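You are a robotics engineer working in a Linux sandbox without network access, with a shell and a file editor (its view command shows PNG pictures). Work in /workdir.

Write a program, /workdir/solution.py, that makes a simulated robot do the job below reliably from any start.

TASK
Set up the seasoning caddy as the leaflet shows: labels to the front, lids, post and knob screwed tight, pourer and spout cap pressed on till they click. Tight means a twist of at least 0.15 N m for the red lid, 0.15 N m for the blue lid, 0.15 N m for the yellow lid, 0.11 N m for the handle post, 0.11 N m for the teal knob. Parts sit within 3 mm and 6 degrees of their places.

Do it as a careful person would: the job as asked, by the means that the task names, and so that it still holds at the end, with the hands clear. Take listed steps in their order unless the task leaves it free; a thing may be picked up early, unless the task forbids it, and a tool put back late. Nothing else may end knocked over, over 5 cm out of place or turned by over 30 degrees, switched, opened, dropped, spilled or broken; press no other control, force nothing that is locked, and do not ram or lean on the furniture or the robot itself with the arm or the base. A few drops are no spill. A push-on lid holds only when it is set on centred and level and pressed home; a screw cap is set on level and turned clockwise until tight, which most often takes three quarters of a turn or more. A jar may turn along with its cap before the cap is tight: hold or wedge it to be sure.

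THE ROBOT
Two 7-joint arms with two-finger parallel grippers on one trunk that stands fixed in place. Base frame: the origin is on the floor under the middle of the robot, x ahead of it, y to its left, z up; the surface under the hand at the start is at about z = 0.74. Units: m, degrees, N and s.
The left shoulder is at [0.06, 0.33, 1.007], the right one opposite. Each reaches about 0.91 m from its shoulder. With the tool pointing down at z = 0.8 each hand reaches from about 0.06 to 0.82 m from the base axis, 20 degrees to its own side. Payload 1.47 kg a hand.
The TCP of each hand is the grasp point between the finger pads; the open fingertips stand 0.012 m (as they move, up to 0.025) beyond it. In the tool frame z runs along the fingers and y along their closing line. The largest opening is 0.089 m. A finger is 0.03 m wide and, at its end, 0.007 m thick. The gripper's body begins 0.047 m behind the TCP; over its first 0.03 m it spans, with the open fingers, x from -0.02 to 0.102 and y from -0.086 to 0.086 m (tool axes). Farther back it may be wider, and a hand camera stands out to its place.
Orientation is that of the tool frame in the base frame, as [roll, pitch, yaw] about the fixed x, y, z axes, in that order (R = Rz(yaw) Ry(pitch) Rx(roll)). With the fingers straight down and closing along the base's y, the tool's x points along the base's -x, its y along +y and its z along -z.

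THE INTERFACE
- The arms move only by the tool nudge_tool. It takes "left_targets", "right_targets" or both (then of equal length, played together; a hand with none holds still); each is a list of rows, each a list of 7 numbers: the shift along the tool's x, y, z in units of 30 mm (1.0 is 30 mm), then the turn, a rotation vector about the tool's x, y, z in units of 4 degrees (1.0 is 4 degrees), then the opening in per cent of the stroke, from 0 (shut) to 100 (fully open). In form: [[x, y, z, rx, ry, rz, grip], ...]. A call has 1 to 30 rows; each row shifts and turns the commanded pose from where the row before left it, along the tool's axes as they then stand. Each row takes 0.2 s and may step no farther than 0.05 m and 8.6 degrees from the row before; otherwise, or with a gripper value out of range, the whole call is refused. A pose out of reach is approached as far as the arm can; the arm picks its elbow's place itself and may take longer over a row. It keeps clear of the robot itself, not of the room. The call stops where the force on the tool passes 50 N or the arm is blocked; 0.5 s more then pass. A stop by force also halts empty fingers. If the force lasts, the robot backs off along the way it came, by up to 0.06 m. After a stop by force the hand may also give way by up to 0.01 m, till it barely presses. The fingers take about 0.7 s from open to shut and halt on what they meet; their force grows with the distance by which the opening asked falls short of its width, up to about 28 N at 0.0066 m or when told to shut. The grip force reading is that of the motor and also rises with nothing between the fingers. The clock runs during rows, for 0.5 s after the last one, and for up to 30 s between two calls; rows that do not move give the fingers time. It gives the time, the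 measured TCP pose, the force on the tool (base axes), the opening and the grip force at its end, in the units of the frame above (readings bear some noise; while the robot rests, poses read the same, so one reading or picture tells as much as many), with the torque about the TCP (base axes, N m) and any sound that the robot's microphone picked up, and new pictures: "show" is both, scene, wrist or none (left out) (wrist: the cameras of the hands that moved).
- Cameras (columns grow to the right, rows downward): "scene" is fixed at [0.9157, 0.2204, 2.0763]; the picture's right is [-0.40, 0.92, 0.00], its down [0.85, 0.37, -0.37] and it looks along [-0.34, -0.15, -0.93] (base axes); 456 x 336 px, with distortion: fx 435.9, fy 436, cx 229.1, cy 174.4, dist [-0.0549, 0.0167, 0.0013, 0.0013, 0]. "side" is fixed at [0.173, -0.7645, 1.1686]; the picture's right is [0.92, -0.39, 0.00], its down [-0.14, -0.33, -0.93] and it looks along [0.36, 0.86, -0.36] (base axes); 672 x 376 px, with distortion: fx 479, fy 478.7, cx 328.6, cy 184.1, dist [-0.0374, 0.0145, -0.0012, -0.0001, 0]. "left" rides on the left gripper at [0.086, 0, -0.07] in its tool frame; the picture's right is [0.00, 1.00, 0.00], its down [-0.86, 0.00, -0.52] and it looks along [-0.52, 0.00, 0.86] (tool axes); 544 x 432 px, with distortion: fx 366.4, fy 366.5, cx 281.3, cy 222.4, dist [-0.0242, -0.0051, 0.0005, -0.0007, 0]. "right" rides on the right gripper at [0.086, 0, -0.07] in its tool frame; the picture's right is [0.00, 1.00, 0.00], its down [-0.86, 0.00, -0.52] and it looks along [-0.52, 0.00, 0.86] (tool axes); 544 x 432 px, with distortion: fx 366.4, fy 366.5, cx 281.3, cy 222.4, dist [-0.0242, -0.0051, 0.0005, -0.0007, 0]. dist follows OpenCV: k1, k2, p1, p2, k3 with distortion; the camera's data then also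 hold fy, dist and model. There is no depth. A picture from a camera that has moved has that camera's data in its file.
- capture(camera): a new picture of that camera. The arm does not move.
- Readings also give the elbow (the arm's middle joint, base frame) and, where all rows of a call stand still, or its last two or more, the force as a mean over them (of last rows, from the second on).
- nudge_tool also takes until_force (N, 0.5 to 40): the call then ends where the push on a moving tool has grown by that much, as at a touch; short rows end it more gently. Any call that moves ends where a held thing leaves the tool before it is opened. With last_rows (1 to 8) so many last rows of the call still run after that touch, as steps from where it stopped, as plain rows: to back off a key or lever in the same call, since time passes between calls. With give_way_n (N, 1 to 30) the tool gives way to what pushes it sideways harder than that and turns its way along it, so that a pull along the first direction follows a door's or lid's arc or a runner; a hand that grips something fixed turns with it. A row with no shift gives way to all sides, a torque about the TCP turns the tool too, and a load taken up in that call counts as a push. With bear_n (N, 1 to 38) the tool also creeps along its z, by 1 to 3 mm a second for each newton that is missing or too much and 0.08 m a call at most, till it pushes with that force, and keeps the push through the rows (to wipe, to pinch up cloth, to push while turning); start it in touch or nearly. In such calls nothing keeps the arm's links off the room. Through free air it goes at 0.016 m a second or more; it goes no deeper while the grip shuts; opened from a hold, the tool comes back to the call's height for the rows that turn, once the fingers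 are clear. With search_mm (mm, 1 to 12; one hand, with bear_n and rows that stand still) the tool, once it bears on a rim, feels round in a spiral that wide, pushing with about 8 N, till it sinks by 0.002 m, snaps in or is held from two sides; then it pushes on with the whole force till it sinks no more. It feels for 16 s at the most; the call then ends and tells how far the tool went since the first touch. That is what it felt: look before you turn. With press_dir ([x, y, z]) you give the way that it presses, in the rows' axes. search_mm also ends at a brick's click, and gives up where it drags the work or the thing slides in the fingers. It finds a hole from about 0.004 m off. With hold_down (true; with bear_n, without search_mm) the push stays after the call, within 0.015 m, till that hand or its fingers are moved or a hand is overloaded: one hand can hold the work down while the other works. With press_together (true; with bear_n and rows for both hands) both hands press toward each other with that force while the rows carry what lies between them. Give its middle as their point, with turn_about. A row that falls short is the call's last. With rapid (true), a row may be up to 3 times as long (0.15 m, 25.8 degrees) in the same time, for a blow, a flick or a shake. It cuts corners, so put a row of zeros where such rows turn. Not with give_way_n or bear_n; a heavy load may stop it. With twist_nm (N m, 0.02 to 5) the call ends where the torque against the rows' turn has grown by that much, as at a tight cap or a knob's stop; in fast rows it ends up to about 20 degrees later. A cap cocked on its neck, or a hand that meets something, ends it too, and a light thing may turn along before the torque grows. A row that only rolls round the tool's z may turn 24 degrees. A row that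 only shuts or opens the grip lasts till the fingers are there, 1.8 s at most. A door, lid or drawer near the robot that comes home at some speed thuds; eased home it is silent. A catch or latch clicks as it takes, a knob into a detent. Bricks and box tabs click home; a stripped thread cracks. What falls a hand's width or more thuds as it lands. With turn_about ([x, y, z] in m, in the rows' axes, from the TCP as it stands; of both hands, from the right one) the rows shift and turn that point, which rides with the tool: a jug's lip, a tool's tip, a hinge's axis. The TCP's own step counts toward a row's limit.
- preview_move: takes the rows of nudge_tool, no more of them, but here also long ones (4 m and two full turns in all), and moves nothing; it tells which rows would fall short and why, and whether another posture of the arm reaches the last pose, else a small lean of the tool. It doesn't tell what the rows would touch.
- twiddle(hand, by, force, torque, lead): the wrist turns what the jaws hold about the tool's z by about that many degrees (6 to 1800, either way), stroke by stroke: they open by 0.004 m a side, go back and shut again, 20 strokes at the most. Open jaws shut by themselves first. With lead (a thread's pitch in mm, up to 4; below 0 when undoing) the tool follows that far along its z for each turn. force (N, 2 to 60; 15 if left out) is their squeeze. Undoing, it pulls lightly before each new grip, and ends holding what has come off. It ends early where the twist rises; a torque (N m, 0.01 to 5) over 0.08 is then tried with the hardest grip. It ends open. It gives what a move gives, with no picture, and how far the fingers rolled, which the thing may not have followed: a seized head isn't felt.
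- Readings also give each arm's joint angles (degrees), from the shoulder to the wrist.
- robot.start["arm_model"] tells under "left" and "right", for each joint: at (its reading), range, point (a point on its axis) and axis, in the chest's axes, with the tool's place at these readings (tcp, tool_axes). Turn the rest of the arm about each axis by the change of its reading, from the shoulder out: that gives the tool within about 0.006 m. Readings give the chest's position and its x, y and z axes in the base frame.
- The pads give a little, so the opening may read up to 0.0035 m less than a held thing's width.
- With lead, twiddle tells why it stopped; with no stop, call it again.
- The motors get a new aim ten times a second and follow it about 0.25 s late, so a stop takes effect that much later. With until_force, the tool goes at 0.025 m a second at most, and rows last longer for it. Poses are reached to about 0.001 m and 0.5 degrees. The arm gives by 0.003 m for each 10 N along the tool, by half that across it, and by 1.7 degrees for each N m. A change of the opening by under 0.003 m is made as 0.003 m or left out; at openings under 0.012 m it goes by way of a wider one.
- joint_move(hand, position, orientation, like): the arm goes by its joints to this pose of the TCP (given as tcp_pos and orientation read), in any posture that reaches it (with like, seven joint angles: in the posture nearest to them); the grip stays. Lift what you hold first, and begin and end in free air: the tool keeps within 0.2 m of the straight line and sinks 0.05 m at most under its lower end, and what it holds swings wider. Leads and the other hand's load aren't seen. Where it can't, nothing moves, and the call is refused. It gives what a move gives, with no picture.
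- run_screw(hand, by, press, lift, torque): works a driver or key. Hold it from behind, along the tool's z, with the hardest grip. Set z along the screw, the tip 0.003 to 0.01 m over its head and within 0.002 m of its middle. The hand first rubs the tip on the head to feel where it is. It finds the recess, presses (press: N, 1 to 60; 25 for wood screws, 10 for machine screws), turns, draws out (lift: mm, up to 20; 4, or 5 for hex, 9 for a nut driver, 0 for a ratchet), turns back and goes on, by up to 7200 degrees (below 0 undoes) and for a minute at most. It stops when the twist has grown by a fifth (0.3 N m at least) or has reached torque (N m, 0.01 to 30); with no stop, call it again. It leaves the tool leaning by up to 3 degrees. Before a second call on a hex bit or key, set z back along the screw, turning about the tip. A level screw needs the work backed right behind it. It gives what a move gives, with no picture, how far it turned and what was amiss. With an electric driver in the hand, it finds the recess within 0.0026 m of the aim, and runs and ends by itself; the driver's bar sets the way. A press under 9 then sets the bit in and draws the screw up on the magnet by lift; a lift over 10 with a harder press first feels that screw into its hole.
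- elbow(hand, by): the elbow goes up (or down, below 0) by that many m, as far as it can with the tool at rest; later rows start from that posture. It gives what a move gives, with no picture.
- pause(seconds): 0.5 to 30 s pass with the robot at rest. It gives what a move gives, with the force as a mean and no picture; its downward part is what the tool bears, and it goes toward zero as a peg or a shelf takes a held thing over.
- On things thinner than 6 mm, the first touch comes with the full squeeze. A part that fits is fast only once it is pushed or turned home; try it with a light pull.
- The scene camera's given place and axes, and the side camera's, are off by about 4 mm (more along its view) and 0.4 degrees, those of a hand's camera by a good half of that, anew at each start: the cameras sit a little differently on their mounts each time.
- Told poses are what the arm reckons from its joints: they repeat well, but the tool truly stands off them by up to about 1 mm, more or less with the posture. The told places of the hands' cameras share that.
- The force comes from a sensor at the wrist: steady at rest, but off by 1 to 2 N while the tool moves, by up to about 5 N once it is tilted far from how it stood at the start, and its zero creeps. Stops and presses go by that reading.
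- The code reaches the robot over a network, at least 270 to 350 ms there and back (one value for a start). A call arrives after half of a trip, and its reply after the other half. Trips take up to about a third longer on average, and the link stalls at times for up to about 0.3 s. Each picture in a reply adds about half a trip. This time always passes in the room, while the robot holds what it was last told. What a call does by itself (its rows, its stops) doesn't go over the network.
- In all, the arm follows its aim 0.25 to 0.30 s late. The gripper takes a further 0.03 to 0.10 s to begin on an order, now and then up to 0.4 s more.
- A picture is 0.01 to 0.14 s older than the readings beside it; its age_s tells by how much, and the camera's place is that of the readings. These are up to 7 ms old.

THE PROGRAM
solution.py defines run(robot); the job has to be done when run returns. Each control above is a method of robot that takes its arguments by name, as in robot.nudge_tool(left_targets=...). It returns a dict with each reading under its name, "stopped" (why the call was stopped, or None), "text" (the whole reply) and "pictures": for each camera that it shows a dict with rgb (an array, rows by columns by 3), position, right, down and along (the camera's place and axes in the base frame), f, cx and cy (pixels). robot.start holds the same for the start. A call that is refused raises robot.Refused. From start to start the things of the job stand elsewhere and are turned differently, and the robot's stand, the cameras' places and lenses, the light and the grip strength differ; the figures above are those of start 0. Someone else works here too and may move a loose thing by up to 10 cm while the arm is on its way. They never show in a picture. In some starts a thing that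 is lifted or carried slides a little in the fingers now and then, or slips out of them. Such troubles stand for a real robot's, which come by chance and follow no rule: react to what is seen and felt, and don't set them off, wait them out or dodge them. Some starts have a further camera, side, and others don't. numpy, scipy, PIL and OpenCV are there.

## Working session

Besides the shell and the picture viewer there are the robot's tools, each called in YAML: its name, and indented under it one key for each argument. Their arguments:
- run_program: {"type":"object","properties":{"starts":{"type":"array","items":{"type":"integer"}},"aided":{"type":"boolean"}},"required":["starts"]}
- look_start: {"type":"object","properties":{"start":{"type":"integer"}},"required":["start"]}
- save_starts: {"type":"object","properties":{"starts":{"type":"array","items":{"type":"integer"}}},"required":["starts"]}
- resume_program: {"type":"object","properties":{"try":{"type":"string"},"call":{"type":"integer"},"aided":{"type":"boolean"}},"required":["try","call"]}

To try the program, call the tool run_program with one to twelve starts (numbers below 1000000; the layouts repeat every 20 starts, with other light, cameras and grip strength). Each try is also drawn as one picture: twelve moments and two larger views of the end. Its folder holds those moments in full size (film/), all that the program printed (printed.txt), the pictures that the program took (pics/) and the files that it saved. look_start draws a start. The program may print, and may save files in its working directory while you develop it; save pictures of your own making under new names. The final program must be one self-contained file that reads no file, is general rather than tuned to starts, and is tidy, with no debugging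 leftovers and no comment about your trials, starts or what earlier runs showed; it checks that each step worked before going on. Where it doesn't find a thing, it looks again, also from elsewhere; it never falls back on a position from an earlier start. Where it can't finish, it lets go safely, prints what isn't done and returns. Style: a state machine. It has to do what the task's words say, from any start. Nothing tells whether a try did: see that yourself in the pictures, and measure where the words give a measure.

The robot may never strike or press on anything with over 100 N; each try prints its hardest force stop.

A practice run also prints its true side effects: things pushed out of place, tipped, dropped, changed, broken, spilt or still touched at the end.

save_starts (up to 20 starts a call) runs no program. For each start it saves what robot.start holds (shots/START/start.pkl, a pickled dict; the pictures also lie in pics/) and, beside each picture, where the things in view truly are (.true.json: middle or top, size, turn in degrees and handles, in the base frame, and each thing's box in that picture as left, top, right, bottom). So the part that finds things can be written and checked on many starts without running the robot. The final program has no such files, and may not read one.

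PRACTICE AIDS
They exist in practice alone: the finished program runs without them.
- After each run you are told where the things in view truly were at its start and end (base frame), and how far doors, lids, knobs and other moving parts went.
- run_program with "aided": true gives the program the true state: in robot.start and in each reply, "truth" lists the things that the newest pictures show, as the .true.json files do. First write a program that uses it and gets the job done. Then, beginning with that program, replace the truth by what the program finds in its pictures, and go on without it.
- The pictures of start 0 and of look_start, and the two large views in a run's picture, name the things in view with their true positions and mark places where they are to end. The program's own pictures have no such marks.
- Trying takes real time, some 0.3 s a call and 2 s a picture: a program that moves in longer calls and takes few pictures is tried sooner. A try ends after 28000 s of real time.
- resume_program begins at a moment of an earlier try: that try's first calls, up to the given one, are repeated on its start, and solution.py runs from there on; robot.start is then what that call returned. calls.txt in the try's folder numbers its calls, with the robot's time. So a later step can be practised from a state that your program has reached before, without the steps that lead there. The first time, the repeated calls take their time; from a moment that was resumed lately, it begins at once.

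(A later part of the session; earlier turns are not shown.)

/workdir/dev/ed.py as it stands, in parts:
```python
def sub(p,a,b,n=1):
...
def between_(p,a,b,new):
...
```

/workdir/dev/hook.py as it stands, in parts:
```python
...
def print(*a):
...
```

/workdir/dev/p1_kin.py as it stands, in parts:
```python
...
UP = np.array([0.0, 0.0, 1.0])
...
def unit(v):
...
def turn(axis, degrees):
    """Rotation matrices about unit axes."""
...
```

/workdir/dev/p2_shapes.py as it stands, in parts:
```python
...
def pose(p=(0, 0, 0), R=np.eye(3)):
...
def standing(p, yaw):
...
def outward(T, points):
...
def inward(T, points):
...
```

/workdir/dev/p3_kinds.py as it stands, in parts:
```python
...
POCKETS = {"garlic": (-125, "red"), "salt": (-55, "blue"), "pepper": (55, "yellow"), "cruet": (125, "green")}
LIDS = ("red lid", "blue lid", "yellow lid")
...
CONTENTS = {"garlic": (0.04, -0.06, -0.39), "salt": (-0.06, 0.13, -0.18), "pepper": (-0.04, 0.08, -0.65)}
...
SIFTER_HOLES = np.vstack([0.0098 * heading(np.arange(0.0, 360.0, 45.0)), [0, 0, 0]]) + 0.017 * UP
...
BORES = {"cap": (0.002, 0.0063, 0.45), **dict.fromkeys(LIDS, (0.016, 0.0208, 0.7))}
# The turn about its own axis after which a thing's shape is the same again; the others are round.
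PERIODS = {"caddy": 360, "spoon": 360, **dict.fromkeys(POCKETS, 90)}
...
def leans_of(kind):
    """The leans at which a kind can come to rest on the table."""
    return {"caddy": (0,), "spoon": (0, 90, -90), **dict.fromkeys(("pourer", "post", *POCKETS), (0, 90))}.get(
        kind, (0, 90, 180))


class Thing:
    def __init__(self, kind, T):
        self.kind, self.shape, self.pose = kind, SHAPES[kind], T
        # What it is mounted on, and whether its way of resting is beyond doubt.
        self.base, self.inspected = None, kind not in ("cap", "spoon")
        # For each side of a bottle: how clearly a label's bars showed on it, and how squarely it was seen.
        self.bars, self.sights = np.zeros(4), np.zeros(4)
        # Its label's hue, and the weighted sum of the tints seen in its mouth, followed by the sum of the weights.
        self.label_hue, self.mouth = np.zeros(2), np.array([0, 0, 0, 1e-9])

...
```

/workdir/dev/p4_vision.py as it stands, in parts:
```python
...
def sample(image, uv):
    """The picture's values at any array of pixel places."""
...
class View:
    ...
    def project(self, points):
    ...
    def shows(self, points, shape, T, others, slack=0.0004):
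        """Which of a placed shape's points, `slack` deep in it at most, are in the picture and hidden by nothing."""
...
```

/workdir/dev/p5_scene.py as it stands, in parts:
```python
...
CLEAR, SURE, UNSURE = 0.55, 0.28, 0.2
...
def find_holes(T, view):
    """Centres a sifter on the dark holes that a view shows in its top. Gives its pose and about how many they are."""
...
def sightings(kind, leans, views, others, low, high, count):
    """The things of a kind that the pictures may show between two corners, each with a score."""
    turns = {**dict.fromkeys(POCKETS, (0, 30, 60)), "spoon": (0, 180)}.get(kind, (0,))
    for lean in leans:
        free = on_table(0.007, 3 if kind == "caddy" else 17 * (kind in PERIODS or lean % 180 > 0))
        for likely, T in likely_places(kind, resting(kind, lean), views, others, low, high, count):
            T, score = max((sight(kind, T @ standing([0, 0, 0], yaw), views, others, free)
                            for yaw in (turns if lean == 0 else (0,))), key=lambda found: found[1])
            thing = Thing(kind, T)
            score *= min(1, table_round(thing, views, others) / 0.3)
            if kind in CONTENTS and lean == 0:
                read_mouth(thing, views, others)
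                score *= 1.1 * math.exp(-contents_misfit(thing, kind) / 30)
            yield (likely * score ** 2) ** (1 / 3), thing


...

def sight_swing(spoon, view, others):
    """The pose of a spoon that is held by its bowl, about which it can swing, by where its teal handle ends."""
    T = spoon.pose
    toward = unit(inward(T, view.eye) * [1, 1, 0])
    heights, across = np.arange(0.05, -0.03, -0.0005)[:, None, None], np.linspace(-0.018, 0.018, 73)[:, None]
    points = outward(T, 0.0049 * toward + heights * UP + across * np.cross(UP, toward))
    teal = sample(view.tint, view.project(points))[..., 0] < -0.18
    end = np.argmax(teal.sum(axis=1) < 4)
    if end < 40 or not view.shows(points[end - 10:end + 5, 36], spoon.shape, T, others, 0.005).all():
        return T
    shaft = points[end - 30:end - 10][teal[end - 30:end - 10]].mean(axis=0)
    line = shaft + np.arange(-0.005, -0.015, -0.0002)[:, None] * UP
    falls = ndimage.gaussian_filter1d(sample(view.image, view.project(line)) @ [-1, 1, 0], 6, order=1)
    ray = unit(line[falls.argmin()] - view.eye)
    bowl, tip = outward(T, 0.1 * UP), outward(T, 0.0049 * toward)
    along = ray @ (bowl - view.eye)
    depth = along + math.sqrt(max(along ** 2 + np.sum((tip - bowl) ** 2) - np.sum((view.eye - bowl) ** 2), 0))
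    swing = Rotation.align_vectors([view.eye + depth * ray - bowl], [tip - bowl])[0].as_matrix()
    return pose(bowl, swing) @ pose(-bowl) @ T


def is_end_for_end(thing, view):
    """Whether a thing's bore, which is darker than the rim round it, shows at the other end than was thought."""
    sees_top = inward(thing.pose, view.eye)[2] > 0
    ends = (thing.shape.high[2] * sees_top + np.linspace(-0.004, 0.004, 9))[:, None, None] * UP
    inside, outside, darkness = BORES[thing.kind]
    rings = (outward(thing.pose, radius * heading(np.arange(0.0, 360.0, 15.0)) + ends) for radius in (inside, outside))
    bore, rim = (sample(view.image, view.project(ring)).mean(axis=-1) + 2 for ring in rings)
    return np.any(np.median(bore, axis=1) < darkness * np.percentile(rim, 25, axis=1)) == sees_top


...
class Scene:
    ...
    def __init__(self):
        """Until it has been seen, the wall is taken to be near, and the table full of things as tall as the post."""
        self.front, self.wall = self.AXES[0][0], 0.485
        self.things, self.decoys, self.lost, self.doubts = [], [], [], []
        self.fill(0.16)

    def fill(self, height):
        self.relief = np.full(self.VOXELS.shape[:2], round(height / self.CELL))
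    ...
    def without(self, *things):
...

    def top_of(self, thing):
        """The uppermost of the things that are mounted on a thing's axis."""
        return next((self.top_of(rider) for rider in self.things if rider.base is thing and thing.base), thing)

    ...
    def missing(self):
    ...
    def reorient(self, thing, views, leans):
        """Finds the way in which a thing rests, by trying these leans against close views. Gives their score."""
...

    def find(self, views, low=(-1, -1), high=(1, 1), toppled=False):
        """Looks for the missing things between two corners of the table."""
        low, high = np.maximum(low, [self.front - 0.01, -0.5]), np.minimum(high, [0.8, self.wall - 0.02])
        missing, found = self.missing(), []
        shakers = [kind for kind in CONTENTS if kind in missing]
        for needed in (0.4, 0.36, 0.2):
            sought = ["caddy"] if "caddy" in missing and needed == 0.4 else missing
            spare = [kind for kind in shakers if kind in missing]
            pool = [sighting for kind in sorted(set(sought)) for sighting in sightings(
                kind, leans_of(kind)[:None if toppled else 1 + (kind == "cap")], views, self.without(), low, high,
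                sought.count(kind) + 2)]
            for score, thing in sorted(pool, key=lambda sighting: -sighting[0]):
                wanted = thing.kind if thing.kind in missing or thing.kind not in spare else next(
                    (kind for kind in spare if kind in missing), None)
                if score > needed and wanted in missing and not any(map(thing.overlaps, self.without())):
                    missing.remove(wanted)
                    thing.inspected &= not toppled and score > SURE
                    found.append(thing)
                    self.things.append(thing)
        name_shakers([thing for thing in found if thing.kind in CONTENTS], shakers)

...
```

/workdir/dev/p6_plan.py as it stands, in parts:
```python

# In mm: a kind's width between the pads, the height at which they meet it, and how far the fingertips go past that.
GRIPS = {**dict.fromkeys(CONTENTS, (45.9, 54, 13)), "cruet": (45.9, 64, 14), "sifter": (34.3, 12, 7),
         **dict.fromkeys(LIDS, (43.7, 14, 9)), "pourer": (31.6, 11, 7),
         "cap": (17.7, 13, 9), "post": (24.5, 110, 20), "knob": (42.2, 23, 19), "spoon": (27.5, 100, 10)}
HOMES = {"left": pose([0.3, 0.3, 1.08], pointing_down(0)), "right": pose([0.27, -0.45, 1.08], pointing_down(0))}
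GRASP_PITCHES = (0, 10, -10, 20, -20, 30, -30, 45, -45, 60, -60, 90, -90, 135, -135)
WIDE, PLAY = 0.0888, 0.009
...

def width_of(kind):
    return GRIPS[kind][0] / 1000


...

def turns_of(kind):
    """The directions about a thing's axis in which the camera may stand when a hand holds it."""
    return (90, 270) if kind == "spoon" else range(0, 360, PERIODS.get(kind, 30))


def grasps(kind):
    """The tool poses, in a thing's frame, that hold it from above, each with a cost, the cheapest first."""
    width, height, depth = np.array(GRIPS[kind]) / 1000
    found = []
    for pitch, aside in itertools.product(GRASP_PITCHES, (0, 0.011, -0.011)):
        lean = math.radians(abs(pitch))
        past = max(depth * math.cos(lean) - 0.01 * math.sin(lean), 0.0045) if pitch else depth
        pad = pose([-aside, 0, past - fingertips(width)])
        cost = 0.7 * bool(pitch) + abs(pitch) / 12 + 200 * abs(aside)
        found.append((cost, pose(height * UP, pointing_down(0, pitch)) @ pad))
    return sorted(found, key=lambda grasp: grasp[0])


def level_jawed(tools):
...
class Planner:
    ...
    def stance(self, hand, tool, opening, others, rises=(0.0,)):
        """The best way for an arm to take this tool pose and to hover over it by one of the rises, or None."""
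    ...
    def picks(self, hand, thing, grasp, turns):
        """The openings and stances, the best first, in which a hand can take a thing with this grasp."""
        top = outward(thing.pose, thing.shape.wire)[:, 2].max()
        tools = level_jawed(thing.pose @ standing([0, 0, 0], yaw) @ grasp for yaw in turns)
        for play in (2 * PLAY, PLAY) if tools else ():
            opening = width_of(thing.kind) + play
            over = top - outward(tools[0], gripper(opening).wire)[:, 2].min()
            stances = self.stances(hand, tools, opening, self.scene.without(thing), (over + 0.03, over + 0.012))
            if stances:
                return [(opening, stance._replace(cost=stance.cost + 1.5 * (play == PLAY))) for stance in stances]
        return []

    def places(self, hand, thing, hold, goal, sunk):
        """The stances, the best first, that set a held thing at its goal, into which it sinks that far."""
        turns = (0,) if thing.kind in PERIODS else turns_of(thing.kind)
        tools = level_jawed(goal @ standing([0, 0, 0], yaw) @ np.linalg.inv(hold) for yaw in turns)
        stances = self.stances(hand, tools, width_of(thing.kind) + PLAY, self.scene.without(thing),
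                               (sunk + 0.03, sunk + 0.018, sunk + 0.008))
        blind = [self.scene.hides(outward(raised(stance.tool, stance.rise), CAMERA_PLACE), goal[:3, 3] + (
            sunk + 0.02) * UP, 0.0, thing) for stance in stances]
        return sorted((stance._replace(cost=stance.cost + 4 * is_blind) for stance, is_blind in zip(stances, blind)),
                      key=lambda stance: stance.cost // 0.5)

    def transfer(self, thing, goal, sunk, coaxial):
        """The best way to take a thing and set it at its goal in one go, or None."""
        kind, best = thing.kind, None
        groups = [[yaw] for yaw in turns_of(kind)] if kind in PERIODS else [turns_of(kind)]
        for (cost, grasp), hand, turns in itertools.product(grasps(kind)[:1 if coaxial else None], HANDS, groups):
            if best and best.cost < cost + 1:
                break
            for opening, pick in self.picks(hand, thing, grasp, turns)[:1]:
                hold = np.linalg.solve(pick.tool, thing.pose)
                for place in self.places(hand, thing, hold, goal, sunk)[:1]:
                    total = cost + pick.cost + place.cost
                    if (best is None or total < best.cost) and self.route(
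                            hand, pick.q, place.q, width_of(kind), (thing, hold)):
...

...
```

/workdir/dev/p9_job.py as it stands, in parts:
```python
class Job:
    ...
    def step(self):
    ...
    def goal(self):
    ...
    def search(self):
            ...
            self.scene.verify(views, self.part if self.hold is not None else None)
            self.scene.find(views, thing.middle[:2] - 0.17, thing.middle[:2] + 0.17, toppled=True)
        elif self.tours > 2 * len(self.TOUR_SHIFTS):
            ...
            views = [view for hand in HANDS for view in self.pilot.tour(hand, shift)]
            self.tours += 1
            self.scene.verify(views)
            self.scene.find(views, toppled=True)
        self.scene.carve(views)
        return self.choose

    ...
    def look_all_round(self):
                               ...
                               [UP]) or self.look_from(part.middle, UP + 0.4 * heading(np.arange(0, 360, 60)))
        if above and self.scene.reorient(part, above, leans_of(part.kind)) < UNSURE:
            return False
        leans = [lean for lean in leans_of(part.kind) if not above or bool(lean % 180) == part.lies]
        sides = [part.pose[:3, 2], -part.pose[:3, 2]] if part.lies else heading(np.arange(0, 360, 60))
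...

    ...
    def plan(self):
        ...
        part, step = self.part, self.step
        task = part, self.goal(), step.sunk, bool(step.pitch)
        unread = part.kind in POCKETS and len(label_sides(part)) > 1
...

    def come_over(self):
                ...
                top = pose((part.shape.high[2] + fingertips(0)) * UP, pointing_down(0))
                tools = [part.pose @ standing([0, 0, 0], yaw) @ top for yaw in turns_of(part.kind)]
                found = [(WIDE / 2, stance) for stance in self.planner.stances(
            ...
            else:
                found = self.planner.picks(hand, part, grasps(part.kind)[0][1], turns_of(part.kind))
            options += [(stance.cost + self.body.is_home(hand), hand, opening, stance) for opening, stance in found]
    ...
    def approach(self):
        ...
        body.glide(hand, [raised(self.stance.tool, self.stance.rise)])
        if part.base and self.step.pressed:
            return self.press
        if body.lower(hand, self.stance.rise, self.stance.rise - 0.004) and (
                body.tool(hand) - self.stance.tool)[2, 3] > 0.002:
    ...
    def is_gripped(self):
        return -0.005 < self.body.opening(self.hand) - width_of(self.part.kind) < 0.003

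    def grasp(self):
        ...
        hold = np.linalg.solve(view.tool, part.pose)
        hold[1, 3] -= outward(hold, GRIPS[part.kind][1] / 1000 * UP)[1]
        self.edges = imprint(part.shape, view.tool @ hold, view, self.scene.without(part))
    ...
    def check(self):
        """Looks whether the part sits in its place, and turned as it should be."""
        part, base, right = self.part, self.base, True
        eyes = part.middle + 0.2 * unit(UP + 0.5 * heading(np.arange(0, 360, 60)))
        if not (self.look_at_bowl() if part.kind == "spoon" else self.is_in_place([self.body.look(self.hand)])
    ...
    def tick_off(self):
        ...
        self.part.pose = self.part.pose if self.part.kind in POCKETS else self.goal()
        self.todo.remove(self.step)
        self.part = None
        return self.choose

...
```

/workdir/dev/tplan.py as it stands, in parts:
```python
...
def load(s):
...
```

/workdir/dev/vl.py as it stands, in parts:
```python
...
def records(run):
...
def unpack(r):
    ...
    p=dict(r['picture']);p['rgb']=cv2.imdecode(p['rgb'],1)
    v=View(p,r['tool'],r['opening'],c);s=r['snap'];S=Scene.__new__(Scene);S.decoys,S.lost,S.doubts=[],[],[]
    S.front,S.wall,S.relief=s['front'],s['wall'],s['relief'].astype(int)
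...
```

View /workdir/pics/m.png

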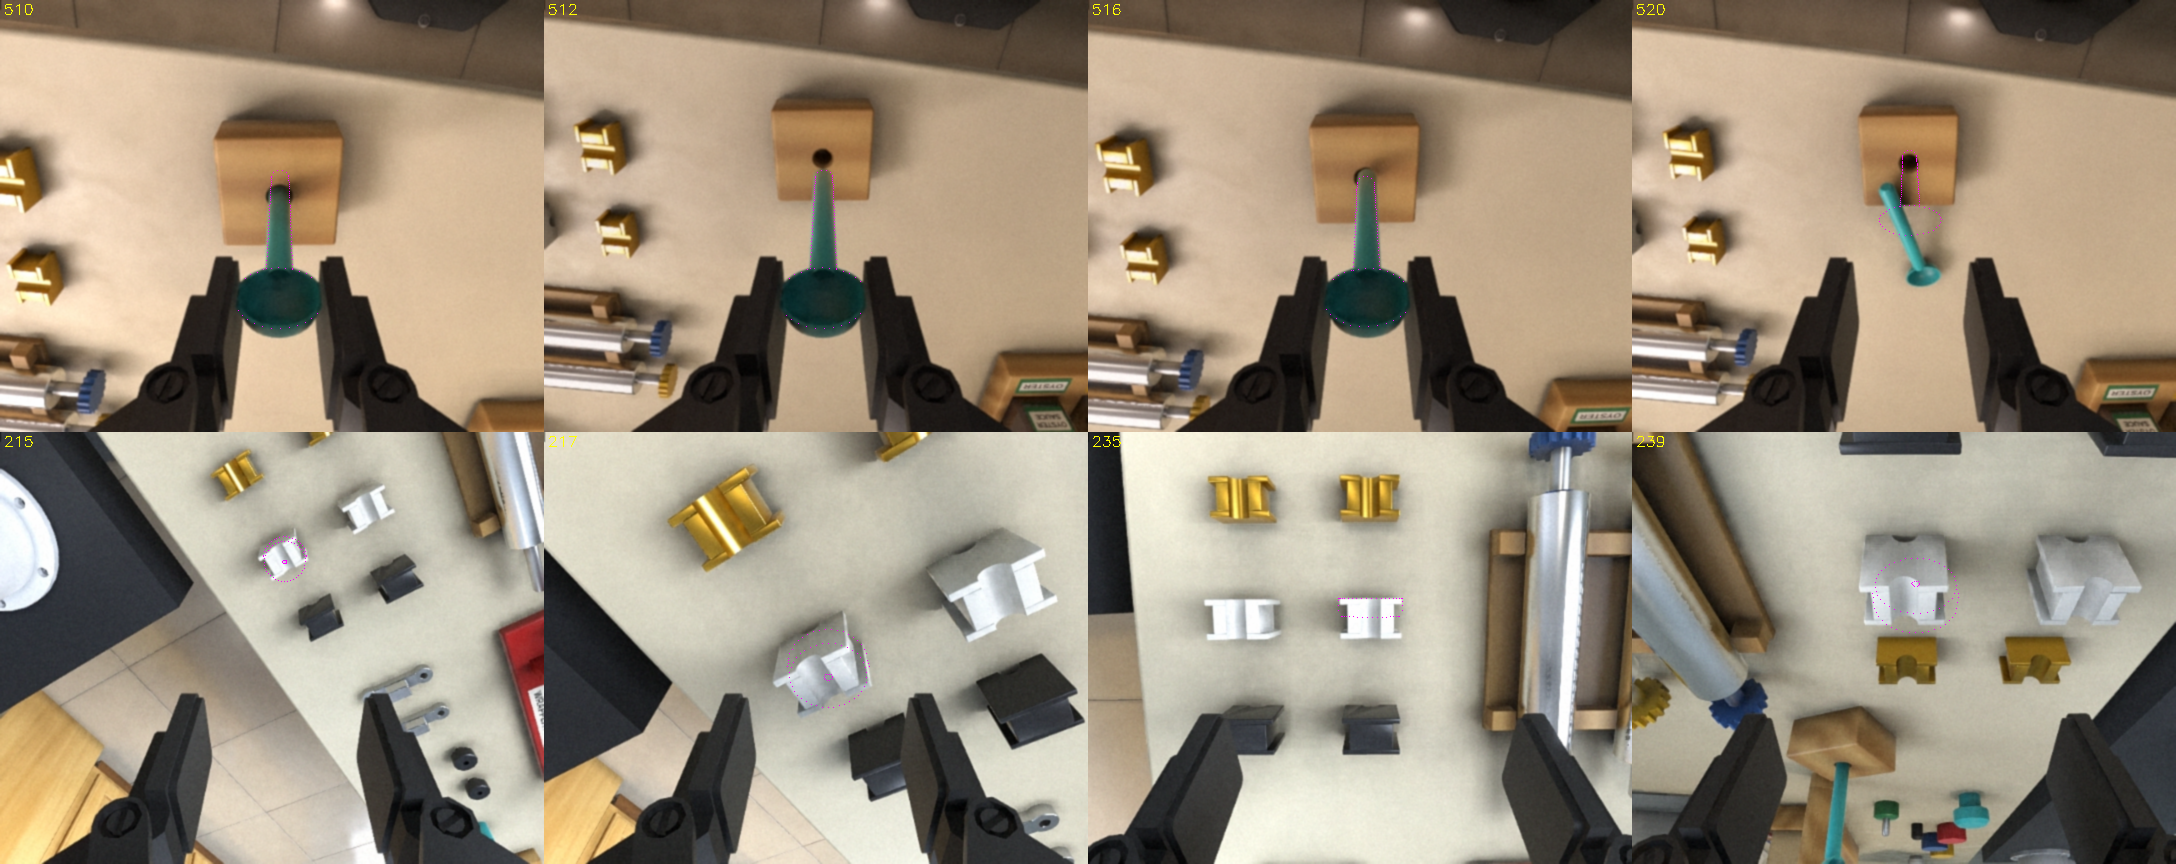

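```bash
cd /workdir; export OMP_NUM_THREADS=1 OPENBLAS_NUM_THREADS=1; cat > dev/tsift.py <<'E'
exec(open('/workdir/dev/vl.py').read())
runs=sorted(os.path.basename(p) for p in glob.glob('/workdir/runs/02[69]_start*'))[int(sys.argv[1])::2]
for run in runs:
    R=records(run);first=[r for r in R if r['snap']['things']][0]
    V=[unpack(dict(r,snap=first['snap']))[0] for r in R if not r['snap']['things']];S=unpack(first)[1]
    tr=[t['centre'] for r in R[:14] for t in r['truth'] if t['kind']=='sifter']
    oth=[t for t in S.things if t.kind!='sifter'];o=[]
    for sc,t in sorted(sightings('sifter',(0,),V,oth,np.array([S.front-.01,-.5]),np.array([.8,S.wall-.02]),6),key=lambda s:-s[0]):
        real=min(np.linalg.norm(t.middle-c) for c in tr)<.006
        h=[(find_holes(t.pose,v)[1],v.shows(outward(t.pose,SIFTER_HOLES),t.shape,t.pose,oth).sum()) for v in V if np.linalg.norm(v.eye-t.middle)<.5]
        h=[a for a,n in h if n>=8]
        if sc>.15 or real: o.append('%s%.2f h%.1f/%d'%('R' if real else 'x',sc,max(h,default=0),len(h)))
    print(run[4:],' | '.join(o),flush=True)
E
(python3 dev/tsift.py 0 & python3 dev/tsift.py 1; wait)
```

```text
start1 R0.69 h5.9/4 | R0.66 h5.5/4 | R0.57 h5.6/3 | x0.40 h0.5/2 | x0.40 h1.9/3 | x0.34 h1.5/3
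start12 R0.72 h6.7/5 | R0.65 h3.5/4 | R0.65 h3.9/6 | x0.38 h1.0/4 | x0.36 h1.4/3 | x0.35 h1.5/2
start19 R0.67 h4.6/5 | R0.66 h4.4/6 | R0.60 h4.7/4 | x0.45 h1.0/2 | x0.42 h0.8/2 | x0.35 h0.5/3
start2 R0.65 h5.9/5 | R0.63 h6.5/4 | R0.59 h6.6/3 | x0.46 h0.0/0 | x0.38 h0.0/0 | x0.33 h0.0/0
start28 R0.68 h4.6/2 | R0.64 h6.7/4 | R0.57 h4.7/4 | x0.39 h0.0/0 | x0.38 h0.0/0 | x0.36 h1.3/3
start29 R0.71 h5.5/4 | R0.71 h4.6/3 | R0.69 h5.6/6 | x0.39 h0.0/0 | x0.35 h0.5/3 | x0.25 h0.2/2
start30 R0.74 h5.6/6 | R0.73 h5.5/2 | R0.72 h6.5/4 | x0.39 h1.0/3 | x0.37 h0.7/3 | x0.37 h1.7/4
start34 R0.63 h5.4/5 | R0.61 h6.4/4 | R0.60 h5.2/4 | x0.43 h0.0/0 | x0.37 h0.7/3 | x0.37 h1.7/4
start35 R0.74 h8.0/4 | R0.73 h4.2/3 | R0.63 h8.0/4 | x0.41 h0.4/2 | x0.37 h1.6/3 | x0.33 h1.5/3
start37 R0.71 h5.1/5 | R0.69 h7.2/2 | R0.64 h8.0/4 | x0.33 h0.9/1 | x0.33 h0.0/0 | x0.31 h0.0/0
start38 R0.73 h8.5/3 | R0.71 h8.5/3 | R0.65 h8.5/6 | x0.51 h1.1/1 | x0.45 h1.0/1 | x0.41 h0.9/2
start7 R0.71 h6.4/3 | R0.68 h6.7/6 | R0.63 h6.4/6 | x0.42 h0.7/2 | x0.35 h1.3/3 | x0.33 h0.4/1
start40 R0.69 h7.8/3 | R0.68 h7.6/5 | R0.66 h6.2/2 | x0.44 h0.0/0 | x0.38 h0.9/2 | x0.30 h0.0/0
start41 R0.72 h7.3/4 | R0.71 h7.1/4 | R0.65 h5.7/4 | x0.41 h0.5/2 | x0.35 h0.8/3 | x0.32 h1.6/3
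start43 R0.68 h5.1/5 | R0.68 h7.6/6 | R0.66 h7.6/4 | x0.44 h1.5/2 | x0.35 h0.3/1 | x0.34 h0.7/2
start44 R0.70 h4.5/3 | R0.67 h5.2/5 | R0.64 h5.9/3 | x0.35 h0.5/2 | x0.34 h0.7/2
start45 R0.68 h4.4/5 | R0.66 h7.4/2 | R0.65 h3.4/3 | x0.45 h0.0/0 | x0.44 h0.0/0 | x0.43 h1.3/1
start46 R0.71 h5.0/6 | R0.66 h5.7/3 | R0.65 h5.5/2 | x0.35 h1.2/2 | x0.29 h1.2/1 | x0.25 h1.2/1
start49 R0.73 h4.2/4 | R0.72 h4.0/3 | R0.70 h4.9/6 | x0.38 h0.9/3 | x0.34 h0.6/3
start51 R0.72 h6.3/4 | R0.70 h7.4/6 | R0.66 h5.3/3 | x0.41 h0.0/0 | x0.34 h0.8/3 | x0.21 h0.4/1
start53 R0.66 h8.4/6 | R0.63 h7.1/4 | R0.62 h5.4/5 | x0.35 h1.0/2 | x0.33 h0.7/2 | x0.19 h0.3/2
start55 R0.70 h7.8/4 | R0.67 h7.6/4 | R0.61 h6.2/3 | x0.36 h0.0/0 | x0.35 h1.4/3 | x0.24 h1.8/3
start56 R0.74 h8.0/6 | R0.71 h6.2/5 | R0.67 h7.9/6 | x0.41 h2.4/4 | x0.39 h1.1/3 | x0.34 h0.7/3
start59 R0.65 h6.3/4 | R0.65 h6.1/6 | x0.49 h0.8/2 | x0.42 h0.9/2 | x0.38 h0.8/3 | x0.33 h1.1/1
```

```bash
cd /workdir; export OMP_NUM_THREADS=1 OPENBLAS_NUM_THREADS=1; cp -r dev /tmp/dev_029; cat > /tmp/e.py <<'E'
exec(open('/workdir/dev/ed.py').read())
# sifter holes in sightings
sub('p5_scene.py','''            if kind in CONTENTS and lean == 0:
''','''            if kind == "sifter" and lean == 0:
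                score *= min(1, max([0] + [find_holes(T, view)[1] for view in views if view.shows(
                    outward(T, SIFTER_HOLES), thing.shape, T, others).sum() > 4]) / 3) ** 3
            if kind in CONTENTS and lean == 0:
''')
# toppled only when handled
sub('p5_scene.py','''        self.things, self.decoys, self.lost, self.doubts = [], [], [], []
''','''        self.things, self.decoys, self.lost, self.doubts = [], [], [], []
        # The kinds of which one may have toppled.
        self.unsettled = set()
''')
sub('p5_scene.py','''    def top_of(self, thing):''','''    def leans(self, kind):
        """The leans at which a kind is to be expected. The cap may lie on its side from the outset."""
        return leans_of(kind)[:None if kind in self.unsettled else 1 + (kind == "cap")]

    def top_of(self, thing):''')
sub('p5_scene.py','def find(self, views, low=(-1, -1), high=(1, 1), toppled=False):','def find(self, views, low=(-1, -1), high=(1, 1)):')
sub('p5_scene.py','''                kind, leans_of(kind)[:None if toppled else 1 + (kind == "cap")], views, self.without(), low, high,
                sought.count(kind) + 2)]''','''                kind, self.leans(kind), views, self.without(), low, high, sought.count(kind) + 2)]''')
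sub('p5_scene.py','thing.inspected &= not toppled and score > SURE','thing.inspected &= wanted not in self.unsettled and score > SURE')
sub('p9_job.py',', toppled=True)',')',0)
sub('p9_job.py','''            self.tours += 1
''','''            self.tours += 1
            if self.tours > len(self.TOUR_SHIFTS):
                self.scene.unsettled.update(self.scene.missing())
''')
sub('p9_job.py','self.scene.reorient(part, above, leans_of(part.kind))','self.scene.reorient(part, above, self.scene.leans(part.kind))')
sub('p9_job.py','for lean in leans_of(part.kind) if not above','for lean in self.scene.leans(part.kind) if not above')
sub('p9_job.py','''        if part.base and self.step.pressed:
            return self.press
''','''        self.scene.unsettled.add(kind)
        if part.base and self.step.pressed:
            return self.press
''')
sub('p9_job.py','''        self.todo.remove(self.step)
''','''        self.todo.remove(self.step)
        self.scene.unsettled.discard(self.part.kind)
''')
# spoon
between_('p5_scene.py','def sight_swing','def is_end_for_end','''def sight_swing(spoon, view, others):
    """The pose of a held spoon, which can swing about where it is gripped, by where its teal handle ends."""
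    T = spoon.pose
    toward = unit(inward(T, view.eye) * [1, 1, 0])
    heights, across = np.arange(0.05, -0.03, -0.0005)[:, None, None], np.linspace(-0.018, 0.018, 73)[:, None]
    points = outward(T, 0.0049 * toward + heights * UP + across * np.cross(UP, toward))
    teal = sample(view.tint, view.project(points))[..., 0] < -0.18
    end = np.argmax(teal.sum(axis=1) < 4)
    if end < 40 or not view.shows(points[end - 10:end + 5, 36], spoon.shape, T, others, 0.005).all():
        return T
    near, far = (points[rows][teal[rows]].mean(axis=0) for rows in (slice(0, 20), slice(end - 20, end - 5)))
    line = far + np.arange(0.0, 0.03, 0.0002)[:, None] * unit(far - near)
    falls = ndimage.gaussian_filter1d(sample(view.image, view.project(line)) @ [1, -1, 0], 6, order=1)
    first = np.argmax(falls > 0.55 * falls.max())
    ray = unit(line[first + falls[first:first + 15].argmax()] - view.eye)
    pivot, tip = outward(T, GRIPS[spoon.grip][1] / 1000 * UP), outward(T, 0.0049 * toward)
    along = ray @ (pivot - view.eye)
    depth = along + math.sqrt(max(along ** 2 + np.sum((tip - pivot) ** 2) - np.sum((view.eye - pivot) ** 2), 0))
    swing = Rotation.align_vectors([view.eye + depth * ray - pivot], [tip - pivot])[0].as_matrix()
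    return pose(pivot, swing) @ pose(-pivot) @ T


''')
s=open('/workdir/dev/p6_plan.py').read();i=s.index('# In mm: a kind');j=s.index('HOMES =');g=s[i:j];open('/workdir/dev/p6_plan.py','w').write(s[:i]+s[j:])
sub('p3_kinds.py','# The turn about its own axis','''# In mm: a kind's width between the pads, the height at which they meet it, and how far the fingertips go past that.
# The spoon is gripped by its bowl or, if it has fallen over, by its handle.
GRIPS = {**dict.fromkeys(CONTENTS, (45.9, 54, 13)), "cruet": (45.9, 64, 14), "sifter": (34.3, 12, 7),
         **dict.fromkeys(LIDS, (43.7, 14, 9)), "pourer": (31.6, 11, 7), "cap": (17.7, 13, 9),
         "post": (24.5, 110, 20), "knob": (42.2, 23, 19), "spoon": (27.5, 100, 10), "handle": (9.8, 66, 4)}
# The turn about its own axis''')
sub('p3_kinds.py','''    return {"caddy": (0,), "spoon": (0, 90, -90), **dict.fromkeys(("pourer", "post", *POCKETS), (0, 90))}.get(
        kind, (0, 90, 180))''','''    if kind == "spoon":
        return 0, 90, -90, 110, -110
    return (0, 90) if kind in ("pourer", "post", *POCKETS) else (0, 90, 180)''')
sub('p3_kinds.py','''        # What it is mounted on, and whether its way of resting is beyond doubt.
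        self.base, self.inspected = None, kind not in ("cap", "spoon")
''','''        # What it is mounted on, whether its way of resting is beyond doubt, and the way in which it is gripped.
        self.base, self.inspected, self.grip = None, kind not in ("cap", "spoon"), kind
''')
sub('p6_plan.py','''def width_of(kind):
    return GRIPS[kind][0] / 1000''','''def width_of(thing):
    return GRIPS[thing.grip][0] / 1000''')
sub('p6_plan.py','''def turns_of(kind):
    """The directions about a thing's axis in which the camera may stand when a hand holds it."""
    return (90, 270) if kind == "spoon" else range(0, 360, PERIODS.get(kind, 30))''','''def turns_of(thing):
    """The directions about a thing's axis in which the camera may stand when a hand holds it."""
    return (90, 270) if thing.grip == "spoon" else range(0, 360, PERIODS.get(thing.grip, 30))''')
sub('p6_plan.py','def grasps(kind):','def grasps(thing):')
sub('p6_plan.py','''    width, height, depth = np.array(GRIPS[kind]) / 1000
    found = []
    for pitch, aside in itertools.product(GRASP_PITCHES, (0, 0.011, -0.011)):''','''    width, height, depth = np.array(GRIPS[thing.grip]) / 1000
    found, corner = [], 0.014 if thing.grip == "handle" else 0.011
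    for pitch, aside in itertools.product(GRASP_PITCHES, (0, corner, -corner)):''')
sub('p6_plan.py','width_of(thing.kind)','width_of(thing)',0)
sub('p6_plan.py','width_of(kind)','width_of(thing)',0)
between_('p6_plan.py','    def places(self','        blind =','''    def places(self, hand, thing, hold, goal, sunk):
        """The stances, the best first, that set a held thing at its goal, into which it sinks that far.

        If need be, the spoon goes in leaning a little, or the wrong way round, to be taken anew from there."""
        ways = [[standing([0, 0, 0], yaw) for yaw in ((0,) if thing.kind in PERIODS else turns_of(thing))]]
        if thing.kind == "spoon" and sunk:
            ways += [[pose(R=turn([1, 0, 0], 2.5))], [standing([0, 0, 0], yaw) for yaw in range(30, 360, 30)]]
        stances = []
        for turns in ways:
            tools = level_jawed(goal @ turned @ np.linalg.inv(hold) for turned in turns)
            stances = stances or [stance._replace(cost=stance.cost + 3 * (turns is not ways[0])) for stance in
                                  self.stances(hand, tools, width_of(thing) + PLAY, self.scene.without(thing),
                                               (sunk + 0.03, sunk + 0.018, sunk + 0.008))]
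''')
sub('p6_plan.py','''        kind, best = thing.kind, None
        groups = [[yaw] for yaw in turns_of(kind)] if kind in PERIODS else [turns_of(kind)]
        for (cost, grasp), hand, turns in itertools.product(grasps(kind)[''','''        best = None
        groups = [[yaw] for yaw in turns_of(thing)] if thing.kind in PERIODS else [turns_of(thing)]
        for (cost, grasp), hand, turns in itertools.product(grasps(thing)[''')
sub('p9_job.py','turns_of(part.kind)','turns_of(part)',0)
sub('p9_job.py','grasps(part.kind)','grasps(part)',0)
sub('p9_job.py','width_of(self.part.kind)','width_of(self.part)',0)
sub('p9_job.py','GRIPS[part.kind][1]','GRIPS[part.grip][1]')
sub('p9_job.py','''        task = part, self.goal()''','''        part.grip = "handle" if part.kind == "spoon" and part.lies else part.kind
        task = part, self.goal()''')
sub('p9_job.py','''        part, base, right = self.part, self.base, True
''','''        part, base, right = self.part, self.base, True
''')
sub('vl.py','S.decoys,S.lost,S.doubts=[],[],[]','S.decoys,S.lost,S.doubts,S.unsettled=[],[],[],set()')
E
python3 /tmp/e.py; python3 - <<'E'
exec(open('/workdir/dev/vl.py').read())
C=pickle.load(open('data/spoon.pkl','rb'))
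for d in sorted(glob.glob('runs/029_*')):
    R=[r for r in records(d[5:]) if r['part'] is not None and r['snap']['things'][r['part']][0]=='spoon' and r['state'] in('grasp','seat','feel_in','set_down')]
    if R: C.append((d[9:],R[:3]))
pickle.dump(C,open('data/spoon.pkl','wb'))
E
python3 dev/tspoon.py
```

```text
start1 [ 0.5 -0.8 -0.2] tip [-0.4  0.3  0. ] bowl -0.0 | tip [ 0.   0.9 -0. ] bowl -0.0
start12 [ 0.  -0.2 -0.1] tip [ 0.1 -0.9 -0. ] bowl -0.0 | tip [ 0.2 -0.2 -0. ] bowl -0.0 | tip [-0.2  0.4  0. ] bowl 0.0
start2 [ 1.5 -0.   0. ] tip [-0.5  0.2  0.1] bowl -0.0 | tip [ 0.2 -0.1 -0. ] bowl -0.0 | tip [-0.5  0.3  0.1] bowl -0.0
start28 [ 1.2  0.5 -0.2] tip [-0.  -0.8 -0. ] bowl 0.0 | tip [0.4 0.6 0. ] bowl 0.0 | tip [ 0.1 -0.6 -0. ] bowl 0.0
start29 [ 0.2 -1.1  0.5] tip [ 0.2 -1.7 -0. ] bowl -0.0 | tip [ 0.9  0.5 -0. ] bowl 0.0 | tip [-0.8  0.3  0. ] bowl 0.0
start30 [-0.6 -0.1  0.4] tip [-0.1 -0.2 -0. ] bowl -0.0 | tip [ 0.   1.2 -0. ] bowl 0.0 | tip [ 0.1 -0.4  0. ] bowl -0.0
start34 [-0.9  0.3  0.4] tip [-0.1 -0.3  0. ] bowl 0.0 | tip [ 0.4  0.6 -0.4] bowl -0.2 | tip [-0.4 -0.1  0.1] bowl 0.0
start35 [0.9 0.6 0.4] tip [ 0.7 -0.8 -0. ] bowl -0.0 | tip [ 0.6 -0.  -0. ] bowl -0.0 | tip [-0.1  0.3  0. ] bowl -0.0
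start37 [ 0.9 -0.3  0.2] tip [ 0.4 -0.9 -0. ] bowl 0.0 | tip [0.  0.4 0. ] bowl 0.0 | tip [ 0.2 -0.3 -0. ] bowl -0.0
start38 [-0.7 -1.8  0.2] tip [ 0.2 -0.9 -0. ] bowl -0.0 | tip [ 0.  0. -0.] bowl 0.0 | tip [ 0.   0.3 -0. ] bowl -0.0
start7 [ 0.6 -0.7 -0.4] tip [-0.3 -0.6  0. ] bowl -0.0 | tip [ 0.3  0.1 -0. ] bowl 0.0 | tip [-0.3 -0.   0. ] bowl 0.0
start40 [0.2 0.8 0.1] tip [ 0.1 -0.2 -0. ] bowl 0.0 | tip [ 0.1 -0.2 -0. ] bowl -0.0
start41 [0.5 0.5 0.3] tip [ 0.7 -0.9 -0. ] bowl -0.0 | tip [ 0.3  1.9 -0. ] bowl 0.0
start43 [0.2 0.1 0. ] tip [ 0.3 -1.5 -0. ] bowl -0.0 | tip [1.  0.9 0. ] bowl -0.0
start44 [-0.6 -0.4 -0.3] tip [-1.2  0.4  0.2] bowl 0.0 | tip [ 1.3  0.5 -0.2] bowl -0.0
start45 [ 1.5 -0.3 -0.4] tip [ 0.1 -0.  -0. ] bowl 0.0 | tip [ 0.2  0.1 -0. ] bowl 0.0
start46 [-0.2  0.5 -0.3] tip [-0.1  0.4  0. ] bowl -0.0 | tip [ 0.4 -0.2 -0.1] bowl -0.0
start49 [ 0.9  0.3 -0.3] tip [-0.  -0.8 -0. ] bowl 0.0 | tip [ 0.4 -0.  -0. ] bowl 0.0
start51 [-0.4 -0.9  0.1] tip [ 0.1 -0.1 -0. ] bowl 0.0 | tip [ 0.1 -0.6 -0. ] bowl -0.0
start53 [-0.  -0.2  0. ] tip [ 0.3  0.1 -0. ] bowl 0.0 | tip [ 0.3  0.5 -0. ] bowl 0.0
start55 [-0.7 -0.1 -0.1] tip [ 0.3 -0.  -0.1] bowl -0.0 | tip [ 0.1 -0.3 -0. ] bowl 0.0
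start56 [-0.1 -0.4  0.3] tip [ 0.1  0.2 -0. ] bowl -0.0 | tip [ 0.4  1.5 -0. ] bowl -0.0
```

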